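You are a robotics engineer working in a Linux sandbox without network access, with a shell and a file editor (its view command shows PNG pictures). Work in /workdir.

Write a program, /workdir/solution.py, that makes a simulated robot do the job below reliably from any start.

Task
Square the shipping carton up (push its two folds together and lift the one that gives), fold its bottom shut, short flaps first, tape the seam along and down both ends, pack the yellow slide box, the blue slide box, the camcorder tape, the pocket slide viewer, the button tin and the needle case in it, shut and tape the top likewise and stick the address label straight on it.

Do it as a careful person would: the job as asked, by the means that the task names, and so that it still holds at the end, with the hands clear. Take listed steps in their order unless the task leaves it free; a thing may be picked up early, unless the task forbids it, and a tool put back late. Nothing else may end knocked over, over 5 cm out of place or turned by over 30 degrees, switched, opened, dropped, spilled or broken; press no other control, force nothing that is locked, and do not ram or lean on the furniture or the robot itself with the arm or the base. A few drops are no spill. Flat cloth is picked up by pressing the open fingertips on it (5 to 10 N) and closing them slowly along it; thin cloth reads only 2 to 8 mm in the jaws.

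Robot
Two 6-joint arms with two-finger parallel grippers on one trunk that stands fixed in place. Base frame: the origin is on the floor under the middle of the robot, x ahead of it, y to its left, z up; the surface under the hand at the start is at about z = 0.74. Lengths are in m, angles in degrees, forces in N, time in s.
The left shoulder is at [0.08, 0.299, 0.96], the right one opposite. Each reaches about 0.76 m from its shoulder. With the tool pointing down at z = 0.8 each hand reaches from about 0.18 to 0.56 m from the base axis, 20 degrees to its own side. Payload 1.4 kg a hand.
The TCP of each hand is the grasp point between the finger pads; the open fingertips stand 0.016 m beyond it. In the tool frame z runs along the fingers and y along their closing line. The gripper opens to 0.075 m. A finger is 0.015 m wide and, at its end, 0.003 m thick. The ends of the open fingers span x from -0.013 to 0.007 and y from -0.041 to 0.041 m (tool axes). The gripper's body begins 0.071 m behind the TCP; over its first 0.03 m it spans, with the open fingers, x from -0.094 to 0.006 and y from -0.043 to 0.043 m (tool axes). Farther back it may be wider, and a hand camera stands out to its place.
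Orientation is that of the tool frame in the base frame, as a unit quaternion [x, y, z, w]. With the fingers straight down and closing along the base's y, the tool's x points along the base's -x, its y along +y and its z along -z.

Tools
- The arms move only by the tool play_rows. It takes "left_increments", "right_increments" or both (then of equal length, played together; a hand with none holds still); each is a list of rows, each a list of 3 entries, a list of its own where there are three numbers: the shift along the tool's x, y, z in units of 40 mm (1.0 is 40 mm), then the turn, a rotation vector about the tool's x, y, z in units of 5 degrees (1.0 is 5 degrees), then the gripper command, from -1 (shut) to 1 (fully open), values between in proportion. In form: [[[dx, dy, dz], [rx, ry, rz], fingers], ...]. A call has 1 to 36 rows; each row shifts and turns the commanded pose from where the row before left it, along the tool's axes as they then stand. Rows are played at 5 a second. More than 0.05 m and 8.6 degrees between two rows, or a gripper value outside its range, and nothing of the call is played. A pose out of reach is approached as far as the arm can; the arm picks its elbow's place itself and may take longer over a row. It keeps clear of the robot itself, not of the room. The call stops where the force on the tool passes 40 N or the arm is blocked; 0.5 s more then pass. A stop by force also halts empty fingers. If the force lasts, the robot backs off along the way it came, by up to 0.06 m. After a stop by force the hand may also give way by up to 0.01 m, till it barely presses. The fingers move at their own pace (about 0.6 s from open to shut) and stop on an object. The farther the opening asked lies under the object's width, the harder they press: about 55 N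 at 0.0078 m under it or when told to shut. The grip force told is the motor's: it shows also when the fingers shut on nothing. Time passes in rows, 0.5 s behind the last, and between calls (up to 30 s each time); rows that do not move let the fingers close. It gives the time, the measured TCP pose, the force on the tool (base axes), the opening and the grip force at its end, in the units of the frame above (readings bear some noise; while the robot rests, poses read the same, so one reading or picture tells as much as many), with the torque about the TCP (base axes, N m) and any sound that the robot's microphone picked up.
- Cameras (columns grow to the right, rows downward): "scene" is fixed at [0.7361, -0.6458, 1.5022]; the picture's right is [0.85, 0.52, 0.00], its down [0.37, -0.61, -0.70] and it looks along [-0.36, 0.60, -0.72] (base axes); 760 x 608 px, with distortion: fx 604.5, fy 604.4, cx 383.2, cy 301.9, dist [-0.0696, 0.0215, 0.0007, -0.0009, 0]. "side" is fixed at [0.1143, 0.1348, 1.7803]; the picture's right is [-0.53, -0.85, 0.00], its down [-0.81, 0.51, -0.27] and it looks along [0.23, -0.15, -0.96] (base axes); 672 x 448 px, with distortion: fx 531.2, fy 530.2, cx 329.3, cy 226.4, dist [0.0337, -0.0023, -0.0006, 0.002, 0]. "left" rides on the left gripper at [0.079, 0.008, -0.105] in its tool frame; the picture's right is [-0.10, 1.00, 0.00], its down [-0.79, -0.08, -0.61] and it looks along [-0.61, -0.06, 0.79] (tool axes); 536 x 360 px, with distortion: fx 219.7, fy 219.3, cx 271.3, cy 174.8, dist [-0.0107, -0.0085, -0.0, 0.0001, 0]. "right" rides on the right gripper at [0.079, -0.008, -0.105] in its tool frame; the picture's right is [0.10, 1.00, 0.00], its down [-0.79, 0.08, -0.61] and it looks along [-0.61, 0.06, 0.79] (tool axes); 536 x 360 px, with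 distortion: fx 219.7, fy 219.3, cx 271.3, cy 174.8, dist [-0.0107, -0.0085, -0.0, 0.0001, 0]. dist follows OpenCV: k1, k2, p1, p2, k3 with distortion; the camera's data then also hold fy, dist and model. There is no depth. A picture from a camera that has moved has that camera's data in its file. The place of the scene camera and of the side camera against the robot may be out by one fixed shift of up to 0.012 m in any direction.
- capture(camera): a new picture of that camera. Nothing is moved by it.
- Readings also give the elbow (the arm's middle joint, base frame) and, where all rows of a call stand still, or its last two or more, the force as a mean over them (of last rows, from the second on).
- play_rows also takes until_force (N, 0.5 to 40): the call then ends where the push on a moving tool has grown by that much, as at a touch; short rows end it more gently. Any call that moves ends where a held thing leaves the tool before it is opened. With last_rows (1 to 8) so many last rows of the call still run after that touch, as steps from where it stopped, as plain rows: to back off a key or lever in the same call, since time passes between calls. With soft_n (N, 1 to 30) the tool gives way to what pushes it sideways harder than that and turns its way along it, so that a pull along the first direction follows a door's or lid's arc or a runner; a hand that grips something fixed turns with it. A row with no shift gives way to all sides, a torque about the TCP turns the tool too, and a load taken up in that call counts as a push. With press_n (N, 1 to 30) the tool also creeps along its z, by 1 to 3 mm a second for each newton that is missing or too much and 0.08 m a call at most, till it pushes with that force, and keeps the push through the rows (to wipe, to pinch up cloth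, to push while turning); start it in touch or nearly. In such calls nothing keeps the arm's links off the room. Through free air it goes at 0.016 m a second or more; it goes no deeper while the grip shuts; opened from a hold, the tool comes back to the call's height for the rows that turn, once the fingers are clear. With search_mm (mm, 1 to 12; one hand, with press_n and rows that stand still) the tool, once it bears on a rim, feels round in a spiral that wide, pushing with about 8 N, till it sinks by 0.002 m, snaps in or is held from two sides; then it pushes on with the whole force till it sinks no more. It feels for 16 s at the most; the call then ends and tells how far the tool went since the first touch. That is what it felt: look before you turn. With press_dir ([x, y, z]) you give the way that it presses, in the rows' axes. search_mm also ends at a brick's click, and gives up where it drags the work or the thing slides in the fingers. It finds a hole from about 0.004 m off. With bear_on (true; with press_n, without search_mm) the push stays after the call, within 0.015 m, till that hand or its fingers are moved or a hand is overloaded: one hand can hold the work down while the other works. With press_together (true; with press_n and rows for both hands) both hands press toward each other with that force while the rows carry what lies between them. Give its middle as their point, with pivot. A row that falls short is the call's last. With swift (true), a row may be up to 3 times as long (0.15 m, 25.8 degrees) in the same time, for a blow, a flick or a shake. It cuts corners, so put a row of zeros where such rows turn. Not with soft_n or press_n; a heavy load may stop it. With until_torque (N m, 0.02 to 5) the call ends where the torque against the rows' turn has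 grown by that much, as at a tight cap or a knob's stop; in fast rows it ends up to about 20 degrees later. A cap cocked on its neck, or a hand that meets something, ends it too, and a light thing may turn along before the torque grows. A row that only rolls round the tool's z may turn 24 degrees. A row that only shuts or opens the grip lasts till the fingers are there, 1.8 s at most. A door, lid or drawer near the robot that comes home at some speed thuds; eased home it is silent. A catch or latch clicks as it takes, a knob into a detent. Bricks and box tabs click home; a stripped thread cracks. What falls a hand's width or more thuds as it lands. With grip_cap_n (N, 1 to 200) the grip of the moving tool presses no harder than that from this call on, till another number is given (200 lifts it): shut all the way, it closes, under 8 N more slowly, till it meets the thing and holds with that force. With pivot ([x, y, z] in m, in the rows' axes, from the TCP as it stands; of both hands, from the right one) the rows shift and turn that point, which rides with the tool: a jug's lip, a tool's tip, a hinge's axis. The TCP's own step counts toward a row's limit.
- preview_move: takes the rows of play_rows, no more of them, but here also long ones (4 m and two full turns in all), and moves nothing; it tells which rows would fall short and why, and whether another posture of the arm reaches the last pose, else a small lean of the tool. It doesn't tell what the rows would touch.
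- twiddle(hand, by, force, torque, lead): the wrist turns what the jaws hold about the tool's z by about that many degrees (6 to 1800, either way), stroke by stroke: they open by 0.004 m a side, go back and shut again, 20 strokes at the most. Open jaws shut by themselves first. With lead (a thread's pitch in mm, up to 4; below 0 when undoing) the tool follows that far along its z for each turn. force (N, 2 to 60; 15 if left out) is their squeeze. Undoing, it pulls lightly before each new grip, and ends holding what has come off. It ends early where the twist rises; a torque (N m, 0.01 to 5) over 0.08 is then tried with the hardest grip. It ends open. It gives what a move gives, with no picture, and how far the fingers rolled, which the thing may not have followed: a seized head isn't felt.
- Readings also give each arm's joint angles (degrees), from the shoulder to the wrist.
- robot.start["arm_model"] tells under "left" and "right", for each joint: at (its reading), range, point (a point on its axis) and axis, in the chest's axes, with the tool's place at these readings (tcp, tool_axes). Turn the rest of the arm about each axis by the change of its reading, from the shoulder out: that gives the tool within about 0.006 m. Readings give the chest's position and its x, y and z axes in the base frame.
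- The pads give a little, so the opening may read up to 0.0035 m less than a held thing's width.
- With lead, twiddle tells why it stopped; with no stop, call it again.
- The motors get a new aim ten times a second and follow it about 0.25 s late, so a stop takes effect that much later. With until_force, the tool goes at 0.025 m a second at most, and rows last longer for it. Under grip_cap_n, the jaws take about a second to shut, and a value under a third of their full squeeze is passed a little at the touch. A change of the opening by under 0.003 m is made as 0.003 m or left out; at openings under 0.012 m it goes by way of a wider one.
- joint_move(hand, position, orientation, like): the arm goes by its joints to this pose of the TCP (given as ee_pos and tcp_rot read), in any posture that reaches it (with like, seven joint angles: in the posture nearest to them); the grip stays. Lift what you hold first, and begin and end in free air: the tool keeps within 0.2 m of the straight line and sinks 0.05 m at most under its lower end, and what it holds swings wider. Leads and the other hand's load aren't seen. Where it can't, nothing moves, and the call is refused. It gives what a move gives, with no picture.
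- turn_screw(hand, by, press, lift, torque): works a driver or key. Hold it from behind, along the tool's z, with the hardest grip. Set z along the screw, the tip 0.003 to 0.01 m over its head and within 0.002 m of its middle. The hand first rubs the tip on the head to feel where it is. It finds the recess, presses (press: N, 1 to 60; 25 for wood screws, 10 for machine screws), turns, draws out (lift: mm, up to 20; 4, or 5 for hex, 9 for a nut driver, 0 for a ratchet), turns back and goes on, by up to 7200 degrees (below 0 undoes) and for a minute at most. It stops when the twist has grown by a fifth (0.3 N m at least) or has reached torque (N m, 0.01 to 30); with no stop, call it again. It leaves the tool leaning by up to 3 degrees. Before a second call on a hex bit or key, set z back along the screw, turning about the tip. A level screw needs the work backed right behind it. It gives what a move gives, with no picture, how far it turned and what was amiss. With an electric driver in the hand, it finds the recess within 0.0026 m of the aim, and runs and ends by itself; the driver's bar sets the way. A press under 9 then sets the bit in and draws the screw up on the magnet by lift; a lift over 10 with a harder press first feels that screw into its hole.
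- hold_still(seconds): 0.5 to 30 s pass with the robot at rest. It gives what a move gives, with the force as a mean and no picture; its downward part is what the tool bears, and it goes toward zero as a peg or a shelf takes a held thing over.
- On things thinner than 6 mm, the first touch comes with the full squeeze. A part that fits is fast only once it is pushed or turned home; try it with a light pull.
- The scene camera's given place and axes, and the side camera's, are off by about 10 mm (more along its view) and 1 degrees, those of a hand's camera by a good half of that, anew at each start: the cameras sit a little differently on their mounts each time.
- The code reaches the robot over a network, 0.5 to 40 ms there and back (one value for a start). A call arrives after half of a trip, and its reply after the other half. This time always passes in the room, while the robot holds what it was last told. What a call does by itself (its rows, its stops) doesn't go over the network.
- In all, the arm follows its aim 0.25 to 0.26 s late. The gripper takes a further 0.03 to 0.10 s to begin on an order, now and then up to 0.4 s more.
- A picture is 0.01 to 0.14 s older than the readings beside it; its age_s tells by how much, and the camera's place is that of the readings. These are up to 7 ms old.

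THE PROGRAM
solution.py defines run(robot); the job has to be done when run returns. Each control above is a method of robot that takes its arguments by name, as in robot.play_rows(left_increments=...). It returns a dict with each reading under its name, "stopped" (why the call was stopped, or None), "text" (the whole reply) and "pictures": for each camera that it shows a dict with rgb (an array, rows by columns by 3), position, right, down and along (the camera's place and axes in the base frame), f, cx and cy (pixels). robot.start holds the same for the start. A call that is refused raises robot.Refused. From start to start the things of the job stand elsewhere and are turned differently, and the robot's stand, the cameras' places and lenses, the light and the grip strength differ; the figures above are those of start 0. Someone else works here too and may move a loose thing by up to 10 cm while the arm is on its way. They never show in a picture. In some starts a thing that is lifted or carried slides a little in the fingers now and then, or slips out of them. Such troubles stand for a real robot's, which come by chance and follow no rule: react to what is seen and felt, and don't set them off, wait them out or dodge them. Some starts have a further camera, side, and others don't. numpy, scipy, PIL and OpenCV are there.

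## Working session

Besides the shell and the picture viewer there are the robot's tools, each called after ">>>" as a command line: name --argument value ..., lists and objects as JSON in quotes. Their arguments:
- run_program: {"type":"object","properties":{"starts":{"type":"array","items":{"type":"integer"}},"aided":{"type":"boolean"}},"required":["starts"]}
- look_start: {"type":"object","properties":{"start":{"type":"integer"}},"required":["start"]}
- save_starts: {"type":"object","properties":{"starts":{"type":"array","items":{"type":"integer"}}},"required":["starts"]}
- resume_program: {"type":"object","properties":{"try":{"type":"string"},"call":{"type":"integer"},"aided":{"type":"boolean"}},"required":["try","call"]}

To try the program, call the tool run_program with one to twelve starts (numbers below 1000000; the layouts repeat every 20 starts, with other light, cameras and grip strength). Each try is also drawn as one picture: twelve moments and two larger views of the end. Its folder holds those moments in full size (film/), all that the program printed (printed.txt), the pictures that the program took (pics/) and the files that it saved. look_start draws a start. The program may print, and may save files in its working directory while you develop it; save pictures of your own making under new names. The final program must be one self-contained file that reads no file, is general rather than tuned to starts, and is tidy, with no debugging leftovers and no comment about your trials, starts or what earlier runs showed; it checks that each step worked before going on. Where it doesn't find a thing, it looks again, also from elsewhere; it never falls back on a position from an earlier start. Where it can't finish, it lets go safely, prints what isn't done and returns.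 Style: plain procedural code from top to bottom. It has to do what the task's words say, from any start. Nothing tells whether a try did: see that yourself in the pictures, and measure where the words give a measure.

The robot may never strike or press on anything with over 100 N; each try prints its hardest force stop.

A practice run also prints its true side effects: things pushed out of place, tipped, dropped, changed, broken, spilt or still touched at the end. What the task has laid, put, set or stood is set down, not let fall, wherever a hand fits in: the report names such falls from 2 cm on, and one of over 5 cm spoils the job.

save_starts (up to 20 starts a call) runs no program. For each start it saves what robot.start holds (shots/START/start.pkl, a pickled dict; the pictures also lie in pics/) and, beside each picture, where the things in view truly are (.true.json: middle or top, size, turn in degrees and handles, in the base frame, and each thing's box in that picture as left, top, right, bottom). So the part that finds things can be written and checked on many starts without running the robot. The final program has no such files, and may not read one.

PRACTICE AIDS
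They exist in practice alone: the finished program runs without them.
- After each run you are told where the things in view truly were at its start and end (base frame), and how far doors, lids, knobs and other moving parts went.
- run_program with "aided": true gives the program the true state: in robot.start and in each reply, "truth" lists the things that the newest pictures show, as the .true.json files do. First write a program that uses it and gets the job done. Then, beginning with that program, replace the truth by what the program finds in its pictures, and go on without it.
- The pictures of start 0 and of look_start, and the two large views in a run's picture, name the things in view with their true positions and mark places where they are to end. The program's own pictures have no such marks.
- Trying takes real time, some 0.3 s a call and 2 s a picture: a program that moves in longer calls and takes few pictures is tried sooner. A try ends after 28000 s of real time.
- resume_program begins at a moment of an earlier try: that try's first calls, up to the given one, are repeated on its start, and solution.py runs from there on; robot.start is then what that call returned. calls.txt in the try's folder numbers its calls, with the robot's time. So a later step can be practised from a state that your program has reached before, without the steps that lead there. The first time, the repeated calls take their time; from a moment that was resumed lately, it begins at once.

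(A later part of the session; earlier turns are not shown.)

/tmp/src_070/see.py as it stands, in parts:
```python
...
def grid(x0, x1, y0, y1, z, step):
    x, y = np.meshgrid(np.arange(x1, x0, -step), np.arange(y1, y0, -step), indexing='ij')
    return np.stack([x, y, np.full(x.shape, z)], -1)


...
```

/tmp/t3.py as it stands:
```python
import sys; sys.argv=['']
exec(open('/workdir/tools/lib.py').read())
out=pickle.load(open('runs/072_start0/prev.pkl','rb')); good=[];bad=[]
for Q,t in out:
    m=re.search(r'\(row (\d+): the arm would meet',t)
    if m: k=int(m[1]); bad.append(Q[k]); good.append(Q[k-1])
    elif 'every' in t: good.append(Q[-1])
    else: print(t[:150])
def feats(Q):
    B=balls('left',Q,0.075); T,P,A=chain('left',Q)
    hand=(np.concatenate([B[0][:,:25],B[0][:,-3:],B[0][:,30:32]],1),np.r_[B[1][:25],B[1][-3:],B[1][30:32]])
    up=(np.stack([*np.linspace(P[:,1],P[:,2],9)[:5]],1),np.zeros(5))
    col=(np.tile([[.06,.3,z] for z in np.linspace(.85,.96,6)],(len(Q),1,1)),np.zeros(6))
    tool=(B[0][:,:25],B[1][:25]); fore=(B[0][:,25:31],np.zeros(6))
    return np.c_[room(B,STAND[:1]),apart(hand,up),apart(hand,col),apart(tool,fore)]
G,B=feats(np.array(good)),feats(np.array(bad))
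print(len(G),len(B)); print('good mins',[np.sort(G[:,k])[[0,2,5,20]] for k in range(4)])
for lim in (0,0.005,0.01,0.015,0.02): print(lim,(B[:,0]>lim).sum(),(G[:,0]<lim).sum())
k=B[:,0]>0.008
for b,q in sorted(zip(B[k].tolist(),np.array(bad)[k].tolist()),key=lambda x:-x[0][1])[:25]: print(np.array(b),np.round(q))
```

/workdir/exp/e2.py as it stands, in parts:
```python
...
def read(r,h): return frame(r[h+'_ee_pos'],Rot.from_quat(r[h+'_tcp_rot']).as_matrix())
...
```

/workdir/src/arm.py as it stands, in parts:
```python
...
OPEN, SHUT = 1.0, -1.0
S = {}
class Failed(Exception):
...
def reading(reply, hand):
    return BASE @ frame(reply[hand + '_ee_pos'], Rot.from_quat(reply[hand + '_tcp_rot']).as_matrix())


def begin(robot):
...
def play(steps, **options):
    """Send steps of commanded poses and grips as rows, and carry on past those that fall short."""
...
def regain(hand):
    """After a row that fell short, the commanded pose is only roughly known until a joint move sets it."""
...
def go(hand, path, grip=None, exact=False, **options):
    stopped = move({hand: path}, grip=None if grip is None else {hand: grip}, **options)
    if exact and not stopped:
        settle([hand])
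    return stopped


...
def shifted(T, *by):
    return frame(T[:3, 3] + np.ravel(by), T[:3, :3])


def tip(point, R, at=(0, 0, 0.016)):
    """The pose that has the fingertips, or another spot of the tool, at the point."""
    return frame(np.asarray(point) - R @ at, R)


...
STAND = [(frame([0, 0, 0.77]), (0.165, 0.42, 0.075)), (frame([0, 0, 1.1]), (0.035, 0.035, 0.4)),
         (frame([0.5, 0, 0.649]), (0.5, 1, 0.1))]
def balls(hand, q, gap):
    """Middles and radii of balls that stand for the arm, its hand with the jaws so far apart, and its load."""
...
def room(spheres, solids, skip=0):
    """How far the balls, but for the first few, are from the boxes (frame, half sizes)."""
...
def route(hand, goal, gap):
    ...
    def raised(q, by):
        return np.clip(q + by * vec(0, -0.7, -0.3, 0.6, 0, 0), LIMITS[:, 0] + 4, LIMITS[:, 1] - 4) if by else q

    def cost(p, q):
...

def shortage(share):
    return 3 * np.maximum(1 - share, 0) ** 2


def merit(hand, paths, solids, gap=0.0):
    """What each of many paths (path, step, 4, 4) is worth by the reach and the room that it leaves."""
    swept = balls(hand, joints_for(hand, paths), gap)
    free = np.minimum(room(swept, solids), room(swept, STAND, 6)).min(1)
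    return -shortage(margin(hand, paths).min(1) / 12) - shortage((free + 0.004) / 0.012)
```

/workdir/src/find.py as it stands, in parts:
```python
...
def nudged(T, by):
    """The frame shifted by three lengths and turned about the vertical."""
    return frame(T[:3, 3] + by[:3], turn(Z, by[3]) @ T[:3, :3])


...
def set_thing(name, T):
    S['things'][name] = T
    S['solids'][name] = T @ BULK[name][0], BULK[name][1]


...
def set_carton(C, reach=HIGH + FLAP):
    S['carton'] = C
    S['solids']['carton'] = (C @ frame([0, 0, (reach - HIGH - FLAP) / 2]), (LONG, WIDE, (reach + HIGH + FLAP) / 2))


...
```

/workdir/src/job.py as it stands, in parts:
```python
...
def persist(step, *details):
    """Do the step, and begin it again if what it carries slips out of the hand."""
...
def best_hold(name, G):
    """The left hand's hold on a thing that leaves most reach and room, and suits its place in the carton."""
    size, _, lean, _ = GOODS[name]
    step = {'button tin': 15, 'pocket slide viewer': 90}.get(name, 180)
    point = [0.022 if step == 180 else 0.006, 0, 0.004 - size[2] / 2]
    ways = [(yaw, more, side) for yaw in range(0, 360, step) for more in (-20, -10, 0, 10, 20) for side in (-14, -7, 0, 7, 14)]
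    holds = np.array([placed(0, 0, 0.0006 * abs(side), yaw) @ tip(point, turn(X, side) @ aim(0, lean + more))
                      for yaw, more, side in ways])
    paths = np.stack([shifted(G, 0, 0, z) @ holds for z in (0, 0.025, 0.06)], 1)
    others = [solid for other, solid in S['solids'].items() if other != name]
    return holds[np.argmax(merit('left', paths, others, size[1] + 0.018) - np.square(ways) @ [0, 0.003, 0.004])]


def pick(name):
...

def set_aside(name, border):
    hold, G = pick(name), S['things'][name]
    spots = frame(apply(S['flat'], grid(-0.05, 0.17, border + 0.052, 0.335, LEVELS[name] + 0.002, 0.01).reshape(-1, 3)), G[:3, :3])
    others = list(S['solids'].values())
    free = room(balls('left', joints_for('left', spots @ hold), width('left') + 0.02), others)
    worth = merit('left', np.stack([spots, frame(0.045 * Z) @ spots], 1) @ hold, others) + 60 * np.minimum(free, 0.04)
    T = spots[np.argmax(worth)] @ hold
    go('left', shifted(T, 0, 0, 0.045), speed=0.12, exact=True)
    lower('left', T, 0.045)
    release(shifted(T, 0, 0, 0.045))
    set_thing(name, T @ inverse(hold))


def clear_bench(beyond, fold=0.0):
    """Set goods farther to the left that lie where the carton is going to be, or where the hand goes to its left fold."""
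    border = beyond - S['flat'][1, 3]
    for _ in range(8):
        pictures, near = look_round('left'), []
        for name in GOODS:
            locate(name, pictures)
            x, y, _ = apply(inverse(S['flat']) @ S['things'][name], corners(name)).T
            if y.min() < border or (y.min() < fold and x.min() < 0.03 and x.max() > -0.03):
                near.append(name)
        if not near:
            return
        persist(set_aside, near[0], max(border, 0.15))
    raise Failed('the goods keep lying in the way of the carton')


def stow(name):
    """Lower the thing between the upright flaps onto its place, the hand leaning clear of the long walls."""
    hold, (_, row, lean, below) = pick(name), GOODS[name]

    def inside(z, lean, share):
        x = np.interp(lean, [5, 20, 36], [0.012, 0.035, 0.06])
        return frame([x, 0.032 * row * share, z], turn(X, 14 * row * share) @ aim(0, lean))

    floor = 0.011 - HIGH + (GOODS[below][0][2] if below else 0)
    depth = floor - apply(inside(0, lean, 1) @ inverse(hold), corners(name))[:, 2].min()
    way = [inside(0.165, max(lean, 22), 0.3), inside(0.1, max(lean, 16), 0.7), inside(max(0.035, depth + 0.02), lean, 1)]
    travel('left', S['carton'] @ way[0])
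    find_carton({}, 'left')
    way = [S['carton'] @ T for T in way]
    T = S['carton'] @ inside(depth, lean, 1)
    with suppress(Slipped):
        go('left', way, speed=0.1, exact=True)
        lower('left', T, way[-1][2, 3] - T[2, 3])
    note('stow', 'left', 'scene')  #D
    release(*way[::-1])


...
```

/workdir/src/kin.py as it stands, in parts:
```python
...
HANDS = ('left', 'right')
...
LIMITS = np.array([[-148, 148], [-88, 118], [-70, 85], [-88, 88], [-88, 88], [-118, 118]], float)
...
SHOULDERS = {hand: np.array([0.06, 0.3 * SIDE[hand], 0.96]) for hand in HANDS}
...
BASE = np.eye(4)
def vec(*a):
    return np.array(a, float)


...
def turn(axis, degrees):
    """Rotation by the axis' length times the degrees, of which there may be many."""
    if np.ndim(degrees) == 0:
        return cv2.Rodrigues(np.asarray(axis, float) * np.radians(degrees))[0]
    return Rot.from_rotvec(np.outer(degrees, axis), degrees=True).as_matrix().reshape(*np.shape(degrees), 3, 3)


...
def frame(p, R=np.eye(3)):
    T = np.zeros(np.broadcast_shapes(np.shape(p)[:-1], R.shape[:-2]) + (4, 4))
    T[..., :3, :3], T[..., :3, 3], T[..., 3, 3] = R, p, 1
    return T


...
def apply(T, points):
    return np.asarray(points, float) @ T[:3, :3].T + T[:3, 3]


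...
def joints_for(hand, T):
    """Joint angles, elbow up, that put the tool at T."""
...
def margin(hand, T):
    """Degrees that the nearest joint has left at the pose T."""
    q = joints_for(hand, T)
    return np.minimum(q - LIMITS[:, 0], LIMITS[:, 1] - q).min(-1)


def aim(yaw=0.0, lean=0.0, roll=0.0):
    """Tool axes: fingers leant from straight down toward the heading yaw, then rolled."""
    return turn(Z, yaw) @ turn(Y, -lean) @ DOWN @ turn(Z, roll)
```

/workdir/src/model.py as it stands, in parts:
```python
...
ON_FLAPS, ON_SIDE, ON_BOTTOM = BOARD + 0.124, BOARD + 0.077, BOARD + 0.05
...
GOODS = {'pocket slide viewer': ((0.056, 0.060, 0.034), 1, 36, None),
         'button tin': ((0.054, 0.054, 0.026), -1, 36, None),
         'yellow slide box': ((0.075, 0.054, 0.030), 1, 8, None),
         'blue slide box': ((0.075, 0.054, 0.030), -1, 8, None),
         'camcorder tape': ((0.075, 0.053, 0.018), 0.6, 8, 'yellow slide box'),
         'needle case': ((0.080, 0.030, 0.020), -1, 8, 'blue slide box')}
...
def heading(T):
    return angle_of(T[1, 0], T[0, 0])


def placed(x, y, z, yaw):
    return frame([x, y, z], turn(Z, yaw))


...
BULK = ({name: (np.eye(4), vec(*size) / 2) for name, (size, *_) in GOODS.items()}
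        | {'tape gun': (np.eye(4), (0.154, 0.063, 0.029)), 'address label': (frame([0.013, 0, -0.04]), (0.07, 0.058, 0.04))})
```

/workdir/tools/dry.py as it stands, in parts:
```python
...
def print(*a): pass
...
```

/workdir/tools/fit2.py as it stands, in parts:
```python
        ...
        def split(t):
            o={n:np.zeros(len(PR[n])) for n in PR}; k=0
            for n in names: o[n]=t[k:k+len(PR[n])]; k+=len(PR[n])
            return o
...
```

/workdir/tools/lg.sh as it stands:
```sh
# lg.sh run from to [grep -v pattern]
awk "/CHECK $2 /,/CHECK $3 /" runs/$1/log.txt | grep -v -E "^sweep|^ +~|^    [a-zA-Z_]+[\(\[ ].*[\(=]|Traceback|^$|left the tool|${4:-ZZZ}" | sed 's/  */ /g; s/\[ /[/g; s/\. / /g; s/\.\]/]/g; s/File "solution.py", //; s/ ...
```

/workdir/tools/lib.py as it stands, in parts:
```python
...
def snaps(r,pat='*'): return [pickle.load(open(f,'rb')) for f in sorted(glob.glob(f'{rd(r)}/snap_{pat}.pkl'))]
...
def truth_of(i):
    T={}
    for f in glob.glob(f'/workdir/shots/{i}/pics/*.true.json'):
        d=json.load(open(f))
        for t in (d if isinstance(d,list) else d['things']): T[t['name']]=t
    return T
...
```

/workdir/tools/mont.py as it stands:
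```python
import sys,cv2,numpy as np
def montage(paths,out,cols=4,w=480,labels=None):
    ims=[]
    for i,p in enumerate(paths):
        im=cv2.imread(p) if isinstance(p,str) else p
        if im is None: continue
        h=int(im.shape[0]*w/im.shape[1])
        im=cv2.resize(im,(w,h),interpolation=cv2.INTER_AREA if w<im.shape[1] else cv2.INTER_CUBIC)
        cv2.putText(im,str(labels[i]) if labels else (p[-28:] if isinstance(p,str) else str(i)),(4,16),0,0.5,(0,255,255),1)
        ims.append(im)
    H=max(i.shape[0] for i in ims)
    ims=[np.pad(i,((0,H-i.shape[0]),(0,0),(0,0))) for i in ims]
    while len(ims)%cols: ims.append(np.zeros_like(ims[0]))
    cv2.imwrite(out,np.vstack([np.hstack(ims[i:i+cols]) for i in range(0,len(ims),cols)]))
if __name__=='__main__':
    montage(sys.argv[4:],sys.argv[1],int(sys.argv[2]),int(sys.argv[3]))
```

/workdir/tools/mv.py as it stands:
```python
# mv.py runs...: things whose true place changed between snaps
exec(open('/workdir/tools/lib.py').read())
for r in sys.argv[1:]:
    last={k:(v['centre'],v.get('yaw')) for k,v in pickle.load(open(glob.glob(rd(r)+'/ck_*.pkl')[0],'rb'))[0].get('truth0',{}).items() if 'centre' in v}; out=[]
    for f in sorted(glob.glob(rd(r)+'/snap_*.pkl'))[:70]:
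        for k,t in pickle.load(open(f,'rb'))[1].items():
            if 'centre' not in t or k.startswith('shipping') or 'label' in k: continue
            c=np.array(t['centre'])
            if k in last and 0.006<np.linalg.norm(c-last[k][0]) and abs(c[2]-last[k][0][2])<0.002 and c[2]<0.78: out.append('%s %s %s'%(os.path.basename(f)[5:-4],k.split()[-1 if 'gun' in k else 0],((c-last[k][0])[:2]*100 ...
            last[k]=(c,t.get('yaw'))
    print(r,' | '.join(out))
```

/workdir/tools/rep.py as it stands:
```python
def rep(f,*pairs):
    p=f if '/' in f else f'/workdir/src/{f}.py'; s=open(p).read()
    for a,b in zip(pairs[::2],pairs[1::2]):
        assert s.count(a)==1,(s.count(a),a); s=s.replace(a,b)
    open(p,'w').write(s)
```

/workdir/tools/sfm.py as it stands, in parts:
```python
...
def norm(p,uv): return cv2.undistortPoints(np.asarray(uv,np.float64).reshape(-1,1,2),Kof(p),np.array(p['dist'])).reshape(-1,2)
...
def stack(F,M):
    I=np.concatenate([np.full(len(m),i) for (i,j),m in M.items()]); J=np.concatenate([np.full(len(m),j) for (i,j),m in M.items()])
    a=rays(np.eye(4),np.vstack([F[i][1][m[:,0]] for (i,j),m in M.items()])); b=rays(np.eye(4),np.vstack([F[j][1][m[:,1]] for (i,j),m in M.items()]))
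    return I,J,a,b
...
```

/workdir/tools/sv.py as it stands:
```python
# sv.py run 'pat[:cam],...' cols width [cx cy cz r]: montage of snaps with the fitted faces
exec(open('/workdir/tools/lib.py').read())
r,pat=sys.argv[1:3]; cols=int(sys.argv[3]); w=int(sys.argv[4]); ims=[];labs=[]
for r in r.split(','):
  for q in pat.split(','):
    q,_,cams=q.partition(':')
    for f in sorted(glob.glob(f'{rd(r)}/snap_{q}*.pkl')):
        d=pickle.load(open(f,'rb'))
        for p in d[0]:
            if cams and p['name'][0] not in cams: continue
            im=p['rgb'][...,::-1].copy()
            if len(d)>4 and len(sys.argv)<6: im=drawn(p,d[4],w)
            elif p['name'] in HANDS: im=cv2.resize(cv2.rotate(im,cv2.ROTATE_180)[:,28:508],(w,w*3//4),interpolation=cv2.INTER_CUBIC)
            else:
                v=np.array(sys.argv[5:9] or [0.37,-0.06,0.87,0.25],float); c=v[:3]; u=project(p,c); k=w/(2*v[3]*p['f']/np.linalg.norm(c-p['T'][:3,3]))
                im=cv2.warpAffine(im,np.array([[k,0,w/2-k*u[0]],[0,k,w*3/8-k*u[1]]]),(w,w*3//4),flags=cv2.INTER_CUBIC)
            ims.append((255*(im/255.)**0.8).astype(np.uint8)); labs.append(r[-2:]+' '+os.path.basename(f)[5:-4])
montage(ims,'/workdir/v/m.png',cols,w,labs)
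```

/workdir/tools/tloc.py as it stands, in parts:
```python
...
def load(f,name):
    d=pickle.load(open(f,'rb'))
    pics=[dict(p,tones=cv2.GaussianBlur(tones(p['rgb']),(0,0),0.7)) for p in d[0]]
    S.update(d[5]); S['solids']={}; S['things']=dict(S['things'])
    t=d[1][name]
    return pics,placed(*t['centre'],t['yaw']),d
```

```bash
cd /workdir && python3 - <<'E'
s=open('/tmp/t3.py').read().split("G,B=feats")[0]
exec(s)
def f2(Q):
    B=balls('left',Q,0.075)
    return np.c_[room(B,STAND[:1]),(np.linalg.norm((B[0]-SHOULDERS['left'])[...,:2],axis=-1)-B[1])[:,:25].min(1),Q]
good,bad=np.array(good),np.array(bad); bad=bad[bad[:,0]>-42]
G,B=f2(good),f2(bad)
print(f2(vec(-14.8,-11.9,70.5,0.7,-17,24)[None]))
for a,b in ((0.005,.06),(.01,.06),(.01,.07),(.015,.07),(.015,.08),(.02,.08)): print(a,b,((B[:,0]>a)&(B[:,1]>b)).sum(),((G[:,0]<a)|(G[:,1]<b)).sum())
print(B[(B[:,0]>.01)])
E
```

```text
[[  0.008   0.109 -14.8   -11.9    70.5     0.7   -17.     24.   ]]
0.005 0.06 23 63
0.01 0.06 12 143
0.01 0.07 9 152
0.015 0.07 4 215
0.015 0.08 3 218
0.02 0.08 0 242
[[  0.015   0.073  26.779 -15.431  70.24   16.754 -11.301  24.805]
 [  0.016   0.084 -33.807 -11.94   68.576  18.368  11.326 -37.967]
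 [  0.054   0.06   -2.429 -18.372  63.181  28.704  -0.749  10.867]
 [  0.018   0.043  -9.859 -36.06   75.738  21.831 -17.583  18.259]
 [  0.012   0.137  34.233 -11.696  75.363  -6.958  31.298 -50.516]
 [  0.027   0.054  38.894 -18.4    68.681  17.792   4.829  -0.043]
 [  0.018   0.061  26.621 -26.654  73.334  17.963 -13.209  21.1  ]
 [  0.017   0.167  56.436   7.052  56.567  21.185  -4.992 114.562]
 [  0.023   0.053  23.611 -25.695  73.058  21.525  -9.879  21.295]
 [  0.011   0.15   52.2    -0.507  62.135  -6.191 -13.694  15.225]
 [  0.011   0.062  28.643 -16.102  72.519   8.467   7.955   8.057]
 [  0.017   0.046 -19.165 -15.604  70.72   14.958 -10.786  -0.324]
 [  0.011   0.161  58.182  14.128  50.314  30.187 -17.587  84.337]
 [  0.012   0.079  31.503  -0.919  66.972  16.872  -2.565  26.335]
 [  0.01    0.115  30.597   4.18   57.676  38.715 -19.599 -78.904]
 [  0.024   0.051 -24.439  -7.995  66.416  23.223  14.52  -23.01 ]
 [  0.016   0.143  62.308  -0.998  53.578  35.436   6.437 -66.526]]
```

```bash
cd /workdir && cat tools/dry.py; python3 tools/mv.py 069 070 071 2>&1 | tail -30
```

```text
# dry.py layout [-v]: ideal robot, reports reach and clearance by line of job.py
exec(open('/workdir/tools/lib.py').read())
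import traceback,time
LOG={}; HELD=[0]
class Fake:
    Refused=Exception
    def __init__(s): s.T={h:PARK[h].copy() for h in HANDS}; s.w={h:0.075 for h in HANDS}; s.t=0; s.n=0; s.start=s.reply()
    def reply(s):
        r={'stopped':None,'text':'heard: rip snap','t':s.t,'pictures':{}}
        for h in HANDS:
            q=joints_for(h,s.T[h])-FRICTION*S.get('way',{h:0})[h]; k=-SIDE[h]
            if 'push' in S: q=q-give(h,q,S['push'][h],S['contact'][h])-give(h,q,*S['load'][h])
            T=forward(h,q)
            r.update({h+'_ee_pos':T[:3,3],h+'_tcp_rot':Rot.from_matrix(T[:3,:3]).as_quat(),h+'_width':s.w[h],h+'_joint angles':[k*q[0],q[1],0,q[2]+90,q[3],90-k*q[4],k*q[5]]})
        return r
    def hold_still(s,seconds): s.t+=seconds; return s.reply()
    def play_rows(s,**a):
        fr=[f for f in traceback.extract_stack() if f.filename in('job.py','find.py')]; key=STAGE+' '+fr[-1].name+' '+'/'.join(str(f.lineno) for f in fr[-2:]) if fr else STAGE; s.n+=1
        hs=[h for h in HANDS if h+'_increments' in a]
        for i in range(len(a[hs[0]+'_increments'])):
            for h in hs:
                d,r,g=a[h+'_increments'][i]; s.T[h]=s.T[h]@frame(np.array(d)*0.04,turn(r,5)); s.w[h]=max((g+1)*0.0375,HELD[0] if h=='left' else 0.022 if 'right' in S['carried'] else 0.0004)
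            s.t+=0.2; r=s.reply(); q={h:joints_of(r,h) for h in HANDS}; B={h:balls(h,q[h],s.w[h]) for h in HANDS}
            oth=[v for k,v in S['solids'].items() if k!='carton']
            v=[min(margin(h,s.T[h]) for h in hs),apart(*B.values())*1000,min(room(B[h],STAND[:2]) for h in hs)*1000,min(room(B[h],oth) for h in hs)*1000,min(room(B[h],[S['solids']['carton']]) for h in hs)*1000 if 'carton' in S['solids'] and any(f.name in('travel','swing') for f in traceback.extract_stack()) else 999]
            if '-w' in sys.argv and v[1]<6:
                D=np.linalg.norm(B['left'][0][:,None]-B['right'][0],axis=2)-B['left'][1][:,None]-B['right'][1]; say(key,np.unravel_index(D.argmin(),D.shape))
            LOG[key]=np.minimum(LOG.get(key,v),v)
        s.t+=0.5; return s.reply()
def note(*a): pass
mark=rolled=check=note
def require(*a): pass
TR=truth_of(int(sys.argv[1]))
FL=placed(*TR['shipping carton']['centre'][:2],0,0)
def find_flat(f): S['skew']+=6; return f
def shift_frame(b): pass
def views(*a): pass
def untaped(p): return []
def pushing(h): return vec(5,5,-5)
def find_carton(folds,*c,**k):
    set_carton(S['carton'],HIGH+FLAP*np.cos(np.radians(min(folds.get(n,0) for n in HINGES))))
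    if folds: S['skew']=0
    return {n:folds.get(n,0) for n in HINGES}
def find(n,h): set_thing(n,S['things'][n]); return True
def find_gun_in_hand(): return S['gun hold']
_pick,_release=pick,release
def pick(n):
    HELD[0]=GOODS[n][0][1]; G=S['things'][n]; H=best_hold(n,G); h=_pick(n)
    if '-p' in sys.argv: say('  ',STAGE,n,G[:2,3].round(2),'lean %.0f side %.0f'%(np.degrees(np.arcsin(-H[2,0]))-GOODS[n][2],np.degrees(np.arcsin(H[2,1]))))
    return h
def release(*a): HELD[0]=0; _release(*a)
def survey(): pass
def look(c): pass
def locate(*a): pass
def prepared(p): pass
def calibrate(p): pass
def find_all(p):
    S['middle']=FL[1,3]; S['solids']['wall']=frame([0.3,FL[1,3]+0.65,1]),(1,0.1,1); [look_round(h) for h in HANDS]
    for n in GOODS:
        t=TR.get(n,{'centre':[0.23,FL[1,3]+0.185,0.766],'yaw':-90}); set_thing(n,placed(*t['centre'],t['yaw']))
    set_thing('tape gun',FL@placed(0.041,-0.357,0.778,5)); set_thing('address label',FL@frame([0.107,-0.5,0.824])); M=placed(0,0,0,float(os.environ.get('YAW',3)))
    for n,T in S['things'].items(): set_thing(n,M@T)
    return M@FL
def fit(*a,**k): return np.zeros(4),1
def saw(*a): pass
say=print
def print(*a): pass
STAGE=''
begin(Fake()); S['mount']['right']=frame([0.079,-0.008,-0.105])
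for f in (get_ready,open_carton,stand_on_flaps,fold_shut,tape_seam,stand_on_bottom,pack,fold_shut,tape_seam,put_label_on,tidy_up):
    STAGE=n=f.__name__+str(S.get('turned',''))
    try: f()
    except Failed as e: say('FAILED',n,e,[f.lineno for f in traceback.extract_tb(e.__traceback__) if f.filename=='job.py']); break
say(sys.argv[1],'t %.0f calls %d'%(S['robot'].t,S['robot'].n),'[margin arms stand things carton]')
for k,v in LOG.items():
    if '-v' in sys.argv or np.any(v<[5,15,8,0,0]): say('  ',k,v.round().astype(int))
069 012_carton gun [-92  50] | 050_edge needle [-16  31] | 051_wall2 pocket [-21  24] | 051_wall2 needle [-17  25] | 052_gun pocket [-46 117] | 052_gun needle [-38 118]
070 003_flat yellow [-33 272] | 014_carton gun [ -84 -123]
071 011_viewer yellow [-7 45] | 019_viewer camcorder [27 34] | 042_carton gun [-97 -93]
```

```bash
cd /workdir && python3 - <<'E'
exec(open('tools/rep.py').read())
rep('arm','''    free = np.minimum(room(swept, solids), room(swept, STAND, 6)).min(1)
    return -shortage(margin(hand, paths).min(1) / 12) - shortage((free + 0.004) / 0.012)''','''    free = np.minimum(room(swept, solids), room(swept, STAND, 6))
    post = (np.linalg.norm((swept[0] - SHOULDERS[hand])[..., :2], axis=-1) - swept[1])[..., :-14].min(-1) - 0.065
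    shares = margin(hand, paths) / 12, (free + 0.004) / 0.012, np.minimum(room(swept, STAND[:2]), post) / 0.012 - 0.8
    return -sum(3 * np.maximum(1 - share.min(1), 0) ** 2 for share in shares)''','''def shortage(share):
    return 3 * np.maximum(1 - share, 0) ** 2


''','')
E
grep -n shortage src/*.py; cat > /tmp/mc.py <<'E'
import sys; args=sys.argv[1:]; sys.argv=['']
exec(open('/workdir/tools/lib.py').read())
rng=np.random.default_rng(int(args[0]))
def worth(name,G,mores,extra=0.018):
    size, _, lean, _ = GOODS[name]
    step = {'button tin': 15, 'pocket slide viewer': 90}.get(name, 180)
    point = [0.022 if step == 180 else 0.006, 0, 0.004 - size[2] / 2]
    ways = [(yaw, more, side) for yaw in range(0, 360, step) for more in mores for side in (-14, -7, 0, 7, 14)]
    holds = np.array([placed(0, 0, 0.0006 * abs(side), yaw) @ tip(point, turn(X, side) @ aim(0, lean + more)) for yaw, more, side in ways])
    paths = np.stack([shifted(G, 0, 0, z) @ holds for z in (0, 0.025, 0.06)], 1)
    others = [solid for other, solid in S['solids'].items() if other != name]
    m=merit('left', paths, others, size[1] + extra); k=np.argmax(m - np.square(ways) @ [0, 0.003*(len(mores)==5), 0.004])
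    sw=balls('left',joints_for('left',paths[k]),size[1]+extra)
    fr={o:room(sw,[s]).min() for o,s in S['solids'].items() if o!=name}; o=min(fr,key=fr.get)
    return m[k],'%.1f %s m%.0f %s%.0f st%.0f'%(m[k],ways[k],margin('left',paths[k]).min(),o[:4],1000*fr[o],1000*room(sw,STAND[:2]).min())
n=0;bad=0
for L in range(20):
    TR=truth_of(L); cy=TR['shipping carton']['centre'][1]
    for rep in range(9):
        S['things']={};S['solids']={'wall':(frame([0.3,cy+0.65,1]),(1,0.1,1))}
        for g in GOODS:
            t=TR.get(g,{'centre':[0.23,cy+0.185,0.766],'yaw':-90}); set_thing(g,placed(*t['centre'],t['yaw']))
        bay=np.interp(cy, [-0.11, 0, 0.16, 0.3], [-0.1, -0.065, -0.065, 0.075]); set_carton(placed(.325,bay,ON_BOTTOM,-58))
        g=list(GOODS)[rng.integers(6)]
        for _ in range(100*(rep>0)):
            a,r=rng.uniform(0,6.28),rng.uniform(.04,.1); T=nudged(S['things'][g],vec(r*np.cos(a),r*np.sin(a),0,rng.uniform(-15,15)))
            pts=apply(T,grid(-1,1.01,-1,1.01,0,.2).reshape(-1,3)*BULK[g][1])
            if room((pts,np.zeros(len(pts))),STAND[:1]+[s for o,s in S['solids'].items() if o!=g])>0.003 and pts[:,0].max()<.62: set_thing(g,T); break
        n+=1; b=0
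        for name in GOODS:
            G=S['things'][name]; w,t=worth(name,G,(-20,-10,0,10,20))
            if w<-2.5:
                b=1; print(L,rep,name[:6],G[:2,3].round(2),'%.0f'%heading(G),t,'|',worth(name,G,[a-GOODS[name][2] for a in range(-20,61,10)])[1])
            del S['solids'][name]
        bad+=b
print(bad,n)
E
python3 /tmp/mc.py 0
```

```text
4 3 pocket [0.21 0.26] -86 -13.6 (180, -20, 14) m12 camc97 st-2 | -0.0 (90, -56, 0) m35 camc66 st36
6 4 pocket [0.21 0.2 ] -85 -20.4 (90, -20, 14) m26 cart45 st-6 | -0.0 (90, -56, 0) m36 camc25 st35
6 7 pocket [0.22 0.24] -97 -4.0 (0, 0, -14) m20 butt17 st8 | -0.0 (90, -56, 0) m34 camc23 st40
8 1 pocket [0.21 0.01] -103 -16.9 (0, 10, -14) m38 cart-12 st1 | -20.1 (180, -56, 14) m-3 cart-12 st3
10 0 pocket [0.22 0.27] -89 -2.9 (180, -10, 14) m9 butt53 st10 | -0.0 (90, -56, 0) m34 butt9 st42
10 1 pocket [0.22 0.27] -89 -2.9 (180, -10, 14) m9 butt53 st10 | -0.0 (90, -56, 0) m34 butt9 st42
10 1 yellow [ 0.56 -0.04] -48 -6.9 (0, 0, 0) m-6 cart39 st82 | -0.0 (0, 32, 0) m34 blue7 st98
10 2 pocket [0.22 0.27] -89 -2.9 (180, -10, 14) m9 butt53 st10 | -0.0 (90, -56, 0) m34 butt9 st42
10 3 pocket [0.22 0.18] -77 -8.3 (0, -20, -14) m31 cart56 st2 | -0.0 (90, -56, 0) m36 cart64 st38
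10 4 pocket [0.22 0.27] -89 -2.9 (180, -10, 14) m9 butt26 st10 | -0.0 (90, -56, 0) m34 butt11 st42
10 5 pocket [0.22 0.27] -89 -2.9 (180, -10, 14) m9 butt53 st10 | -0.0 (90, -56, 0) m34 butt9 st42
10 6 pocket [0.22 0.27] -89 -2.9 (180, -10, 14) m9 butt53 st10 | -0.0 (90, -56, 0) m34 butt9 st42
10 7 pocket [0.22 0.27] -89 -2.9 (180, -10, 14) m9 butt53 st10 | -0.0 (90, -56, 0) m34 butt9 st42
11 8 button [0.21 0.38] -77 -4.7 (195, 0, 14) m9 need29 st7 | -0.0 (45, -56, 0) m38 need21 st26
13 5 camcor [0.22 0.1 ] -21 -7.4 (0, 0, -14) m37 cart2 st4 | -8.4 (0, -8, -14) m46 cart-12 st19
14 6 pocket [0.21 0.16] -92 -14.3 (0, -10, -14) m29 butt40 st-2 | -0.0 (90, -56, 0) m34 camc23 st36
14 7 pocket [0.21 0.19] -100 -12.8 (0, 0, -14) m28 butt17 st-1 | -0.0 (90, -56, 0) m33 camc23 st36
18 3 pocket [0.2  0.12] -82 -26.0 (90, -20, 7) m36 cart-2 st-9 | -0.2 (90, -56, 0) m36 cart5 st34
18 8 button [0.2  0.25] -100 -14.4 (345, 0, -14) m2 need25 st-1 | -0.0 (75, -56, 0) m35 need48 st22
18 180
```

```bash
cd /workdir && python3 - <<'E'
exec(open('tools/rep.py').read())
rep('job','''    """The left hand's hold on a thing that leaves most reach and room, and suits its place in the carton."""
''','''    """The left hand's hold on a thing that leaves most reach and room and, if it can, suits its place in the carton."""
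''','''    ways = [(yaw, more, side) for yaw in range(0, 360, step) for more in (-20, -10, 0, 10, 20) for side in (-14, -7, 0, 7, 14)]
''','''    ways = [(yaw, more, side) for yaw in range(0, 360, step) for side in (-14, -7, 0, 7, 14)
            for more in range(-60, 41, 10) if -25 < lean + more < 58]
''','''    return holds[np.argmax(merit('left', paths, others, size[1] + 0.018) - np.square(ways) @ [0, 0.003, 0.004])]
''','''    unsuited = np.minimum(np.square(ways), 650) @ [0, 0.003, 0.004]
    return holds[np.argmax(merit('left', paths, others, size[1] + 0.018) - unsuited - 0.005 * np.abs(ways)[:, 1])]
''','''def set_aside(name, border):
    hold, G = pick(name), S['things'][name]
''','''def lay_aside(name, hold, border):
    """Lay the held thing down beyond the border, where it has room and is easy to reach."""
    G = S['things'][name]
''','''    T = spots[np.argmax(worth)] @ hold
''','''    T = spots[np.argmax(worth - 40 * (spots[:, 0, 3] - 0.38) ** 2)] @ hold
''','''        persist(set_aside, near[0], max(border, 0.15))''','''        persist(lambda: lay_aside(near[0], pick(near[0]), max(border, 0.15)))''',
'''    hold, (_, row, lean, below) = pick(name), GOODS[name]
''','''    _, row, lean, below = GOODS[name]
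    for _ in range(3):
        hold = pick(name)
        if abs(np.degrees(np.arcsin(-hold[2, 0])) - lean) < 25:
            break
        lay_aside(name, hold, 0.05)
    else:
        raise Failed(f'the {name} cannot be taken so that it fits in')
''')
rep('arm','''        return np.clip(q + by * vec(0, -0.7, -0.3, 0.6, 0, 0), LIMITS[:, 0] + 4, LIMITS[:, 1] - 4) if by else q
''','''        return np.clip(q + by * vec(0, -0.7, -0.3, 0.6, 0, 0), LIMITS[:, 0] + 4, LIMITS[:, 1] - 4)
''')
E
python3 - <<'E'
import sys; sys.argv=['']
exec(open('/workdir/tools/lib.py').read())
st=pickle.load(open('runs/071_start308/ck_yellow1.pkl','rb'))[0]; S.update(st); BASE[:]=st['base']
d=snaps('071_start308','106*')[0]; P=d[2]['left']; G=snaps('071_start308','105*')[0][4][0]; print(joints_for('left',P),P)
print(S['carton'])
for lean in (22,):
    T=S['carton']@frame([np.interp(lean, [5, 20, 36], [0.012, 0.035, 0.06]),-.032*.3,.165],turn(X,-14*.3)@aim(0,lean)); print(joints_for('left',T))
E
sh tools/lg.sh 071_start1819 packed ZZ | cut -c1-260 | tail -n 24
```

```text
[-4.6   41.477  7.78  34.072 -1.71   9.705] [[-0.96   0.249  0.129  0.444]
 [ 0.247  0.968 -0.037  0.272]
 [-0.134 -0.003 -0.991  0.768]
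 [ 0.     0.     0.     1.   ]]
[[ 0.519  0.855  0.     0.328]
 [-0.855  0.519  0.    -0.101]
 [ 0.     0.     1.     0.799]
 [ 0.     0.     0.     1.   ]]
[-55.343  61.637 -76.239  83.173  -5.946   1.293]
143 toe [.433, -.046, .799] -67.0 90 bbf=90 fbf=90 lbf=89 ltf=80 lw=89 rtf=59 | l [.256 -.019 .9 ] e[1 -1 1] f[0 0 0] w2.6 r [.378 -.066 .869] e[2 -2 -1] f[0 0 -4] w0.0
144 iron [.433, -.046, .799] -67.0 90 fbf=90 lbf=89 ltf=94 lw=89 rtf=96 | l [.256 -.019 .9 ] e[1 -1 1] f[0 0 0] w2.6 r [.378 -.064 .843] e[5 -7 -2] f[0 2 -3] w0.0
145 front46 [.433, -.046, .799] -67.0 90 btf=44 fbf=90 lbf=89 ltf=94 lw=89 rtf=96 | l [.29 -.003 .884] e[1 4 1] f[0 -1 -4] w2.7 r [.38 -.063 .843] e[7 -5 -2] f[0 2 -3] w0.0
146 carton [.429 -.099 .799] -54.9 by [-11 1 0] -2.9 th 91 [86 89 46 -0] s0.57 vs truth [-2 11 -0] 1.1 tilt 0 bbf=90 btf=45 lbf=89 ltf=86 lw=89 rtf=87
147 carton [.441 -.101 .799] -52.8 by [1 -1 0] -.8 th 91 [87 89 45 -0] s0.56 vs truth [-1 11 -1] .5 tilt 1 bbf=90 btf=45 lbf=89 ltf=85 lw=89 rtf=87
CHECK started1 913 t 1049.8 wall 1826
148 front46 [.501, -.066, .799] -56.0 90 bbf=90 btf=45 lbf=89 ltf=86 lw=89 rtf=87 | l [.354 -.05 .884] e[-2 1 0] f[-1 3 -6] w2.6 r [.406 -.18 .924] e[1 -2 -5] f[1 0 -1] w0.0
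149 front72 [.501, -.066, .799] -56.0 90 bbf=90 btf=68 ftf=-10 lbf=89 ltf=88 lw=89 rtf=88 | l [.363 -.043 .865] e[-2 1 2] f[0 2 -6] w2.9 r [.406 -.18 .924] e[1 -2 -5] f[1 0 -1] w0.0
150 shared [.501, -.066, .799] -56.0 90 bbf=90 btf=68 lbf=89 ltf=88 lw=89 rtf=88 | l [.364 -.042 .865] e[-1 1 1] f[0 2 2] w2.9 r [.433 -.152 .863] e[-15 -5 -6] f[0 0 -8] w0.0
151 alone [.505, -.067, .799] -58.0 90 bbf=90 btf=67 lbf=89 ltf=88 lw=89 rtf=88 | l [.344 .014 .872] e[-4 0 -3] f[0 2 0] w15.9 r [.433 -.151 .864] e[-15 -5 -6] f[0 0 -8] w0.0
152 carton [.441 -.096 .799] -56.5 by [-0 5 -2] -3.7 th 91 [92 90 90 1] s0.68 vs truth [-1 13 0] 1.2 tilt 0 bbf=90 btf=90 lbf=89 ltf=90 lw=89 rtf=90
take | l [.453 .022 .902] e[2 -2 3] f[2 -2 -2] w2.6 r [.436 -.149 .85 ] e[-15 -5 1] f[2 1 -18] w0.0
153 back46 [.506, -.066, .799] -58.0 90 bbf=90 btf=90 ftf=45 lbf=89 ltf=90 lw=89 rtf=90 | l [.421 -0 .886] e[1 -4 3] f[-1 1 -5] w2.6 r [.436 -.149 .85 ] e[-15 -5 1] f[2 1 -18] w0.0
154 back72 [.506, -.066, .799] -58.0 90 bbf=90 btf=90 ftf=71 lbf=89 ltf=90 lw=89 rtf=90 | l [.409 -.009 .862] e[-1 -6 -1] f[-1 1 -7] w2.6 r [.436 -.149 .85 ] e[-15 -5 1] f[2 1 -18] w0.0
155 back40 [.506, -.066, .799] -58.0 90 bbf=90 btf=90 ftf=40 lbf=89 ltf=90 lw=89 rtf=90 | l [.424 .003 .888] e[1 -2 1] f[0 0 -1] w2.6 r [.436 -.149 .85 ] e[-15 -5 1] f[2 1 -18] w0.0
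CHECK folded2 948 t 1092.4 wall 1925
156 carton [.442 -.097 .799] -56.1 by [1 -0 1] .4 th 91 [87 88 54 40] s0.64 vs truth [-0 13 -0] 1.5 tilt 0 bbf=90 btf=51 fbf=90 ftf=40 lbf=89 ltf=86 lw=89 rtf=87
157 seam [.506, -.066, .799] -58.0 90 btf=90 ftf=87 lbf=89 ltf=90 lw=89 rtf=90 | l [.426 -.077 .85 ] e[-6 5 2] f[0 -1 -23] w74.1 r [.282 -.302 1.051] e[5 -2 -4] f[-3 0 8] w0.0
158 tape gun [.277 -.387 .779] 67 [.87 .7 ] vs truth [9 6 1] 2 tilt 0
 SLIPPED right
159 carton [.442 -.101 .799] -56.5 by [-0 -4 2] -.4 th 91 [88 89 49 56] s0.64 vs truth [-2 11 -0] 1.3 tilt 0 btf=52 ftf=51 ltf=87 lw=89 rtf=87
160 seam [.508, -.069, .799] -58.0 90 bbf=90 btf=84 ftf=80 lbf=89 ltf=89 lw=89 rtf=89 | l [.434 -.089 .865] e[2 -3 17] f[3 -3 -28] w75.0 r [.387 -.276 .889] e[0 1 2] f[0 0 0] w0.0
FAILED the long flaps do not go down ['tape_seam', 'persist', 'lay_tape', 'hold_shut', 'require']
161 failed [.508, -.069, .799] -58.0 90 bbf=90 btf=84 ftf=80 lbf=89 ltf=89 lw=89 rtf=89 | l [.434 -.089 .865] e[2 -3 17] f[3 -3 -28] w75.0 r [.387 -.276 .889] e[0 1 2] f[0 0 0] w0.0
```

```bash
cd /workdir && grep -n -A12 "^157 seam" runs/071_start1819/log.txt | cut -c1-220; sed -n '960,985p' runs/071_start1819/calls.txt | cut -c1-150; python3 tools/sv.py 071_start1819 '157,158,159,160,161' 3 560 0.38 -0.2 0.85 0.28
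```

```text
418:157 seam [0.506, -0.066, 0.799] -58.0 90 btf=90 bw=90 ftf=87 lbf=89 ltf=90 lw=89 rtf=90
419-      l [ 0.426 -0.077  0.85 ] e[-6  5  2] f[  0  -1 -23] w74.1 r [ 0.282 -0.302  1.051] e[ 5 -2 -4] f[-3  0  8] w0.0
420-158 tape gun [ 0.277 -0.387  0.779] 67 [0.87 0.7 ] vs truth [9. 6. 1.] 2 tilt 0
421-  STOP 970 stopped in row 3 (right hand): the held thing left the tool; the commanded pose is now the measured one
422-    SLIPPED right
423-159 carton [ 0.442 -0.101  0.799] -56.5 by [-0. -4.  2.] -0.4 th 91 [88. 89. 49. 56.] s0.64 vs truth [-2. 11. -0.] 1.3 tilt 0 btf=52 bw=90 ftf=51 ltf=87 lw=89 rtf=87 rw=89
424-160 seam [0.508, -0.069, 0.799] -58.0 90 bbf=90 btf=84 bw=90 ftf=80 lbf=89 ltf=89 lw=89 rtf=89
425-      l [ 0.434 -0.089  0.865] e[ 2 -3 17] f[  3  -3 -28] w75.0 r [ 0.387 -0.276  0.889] e[0 1 2] f[0 0 0] w0.0
426-FAILED the long flaps do not go down ['tape_seam', 'persist', 'lay_tape', 'hold_shut', 'require']
427-161 failed [0.508, -0.069, 0.799] -58.0 90 bbf=90 btf=84 bw=90 ftf=80 lbf=89 ltf=89 lw=89 rtf=89
428-      l [ 0.434 -0.089  0.865] e[ 2 -3 17] f[  3  -3 -28] w75.0 r [ 0.387 -0.276  0.889] e[0 1 2] f[0 0 0] w0.0
960 1104.1 s capture
961 1108.3 s play_rows
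962 1108.3 s capture
963 1108.4 s capture
964 1110.3 s play_rows
965 1111.0 s play_rows
966 1111.7 s play_rows
967 1112.5 s play_rows
968 1113.4 s play_rows
969 1114.8 s play_rows
970 1116.6 s play_rows
971 1117.6 s play_rows
972 1119.3 s play_rows
973 1122.3 s play_rows
974 1123.6 s play_rows
975 1124.8 s play_rows
976 1126.2 s play_rows
977 1126.2 s capture
978 1126.3 s capture
979 1127.3 s play_rows
980 1128.1 s play_rows
981 1128.8 s play_rows
982 1129.5 s play_rows
983 1130.3 s play_rows
984 1131.1 s play_rows
985 1132.3 s play_rows
```

View /workdir/v/m.png

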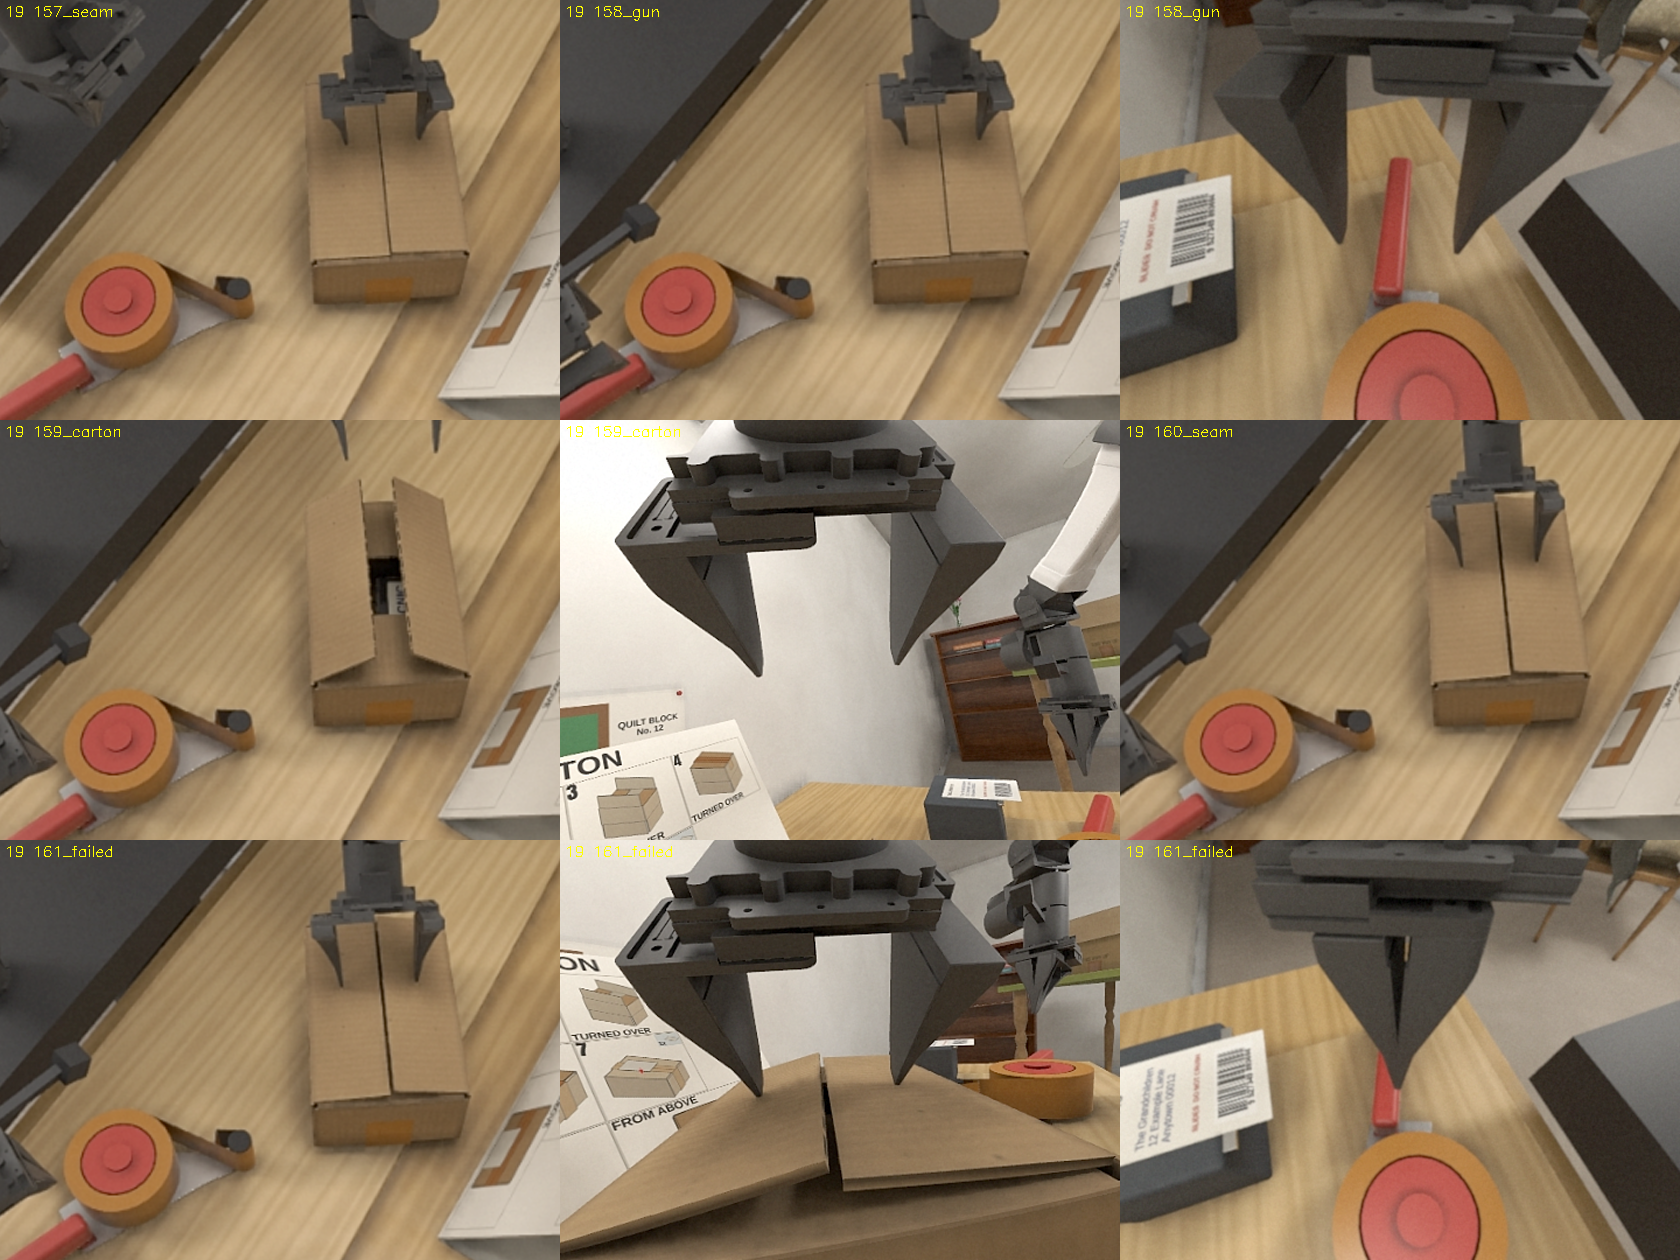

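```bash
cd /workdir && cat runs/07[01]*/log.txt | grep -A1 STOP | grep -v "^--" | cut -c1-75 | sed 's/STOP [0-9]*//; s/row [0-9]*//; s/^[0-9]* \([a-z0-9]*\).*/\1/' | paste - - | sort | uniq -c | sort -rn | head; (cat src/kin.py src/arm.py; cat <<'E'

def run(robot):
    begin(robot)
    def tell(w): print(w,S['reply']['stopped'],[(np.round(S['reply'][h+'_ee_pos'],3),S['reply'][h+'_ft_force']) for h in HANDS])
    def lifted():
        # lift the left by 0.15 from where the command was; then compare
        C=S['command']['left']; play([{'left':(shifted(C,0,0,0.15),-1.0)}]); print('left off by',(reading(S['reply'],'left')-S['command']['left'])[:3,3].round(3)); regain('left')
    for kind in ('none','until','force'):
        for h in HANDS: go(h,frame([0.22,{'left':.22,'right':-.55}[h],0.9],aim(0,0)) if 0 else tip([0.43,{'left':.4,'right':-.33}[h]+0.0,0.87],aim(0,10)),SHUT)
        go('right',tip([0.53,-.25,0.87],aim(0,20)))
        go('left',tip([0.43,.4,0.742],aim(0,10)),speed=0.08); go('left',tip([0.43,.4,0.742],aim(0,10)),push={'left':-14*Z},least=4); tell('pressed')
        go('right',tip([0.53,-.25,0.76],aim(0,20)),speed=0.08)
        if kind=='until': go('right',tip([0.53,-.25,0.70],aim(0,20)),push={'right':-14*Z},speed=0.03,until_force=5)
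        if kind=='force':
            go('right',tip([0.53,-.25,0.735],aim(0,20)),speed=0.03); go('right',tip([0.53,-.25,0.735],aim(0,20)),push={'right':-48*Z},least=25)
        tell(kind); lifted(); regain('right')
E
) > solution.py
```

```text
     15 tipped	
     15 	tipped
      5 	
      1 peeled	
      1 	tape
      1 	pocket
      1 	CHECK clear0 115 t 150.9 wall 195
```

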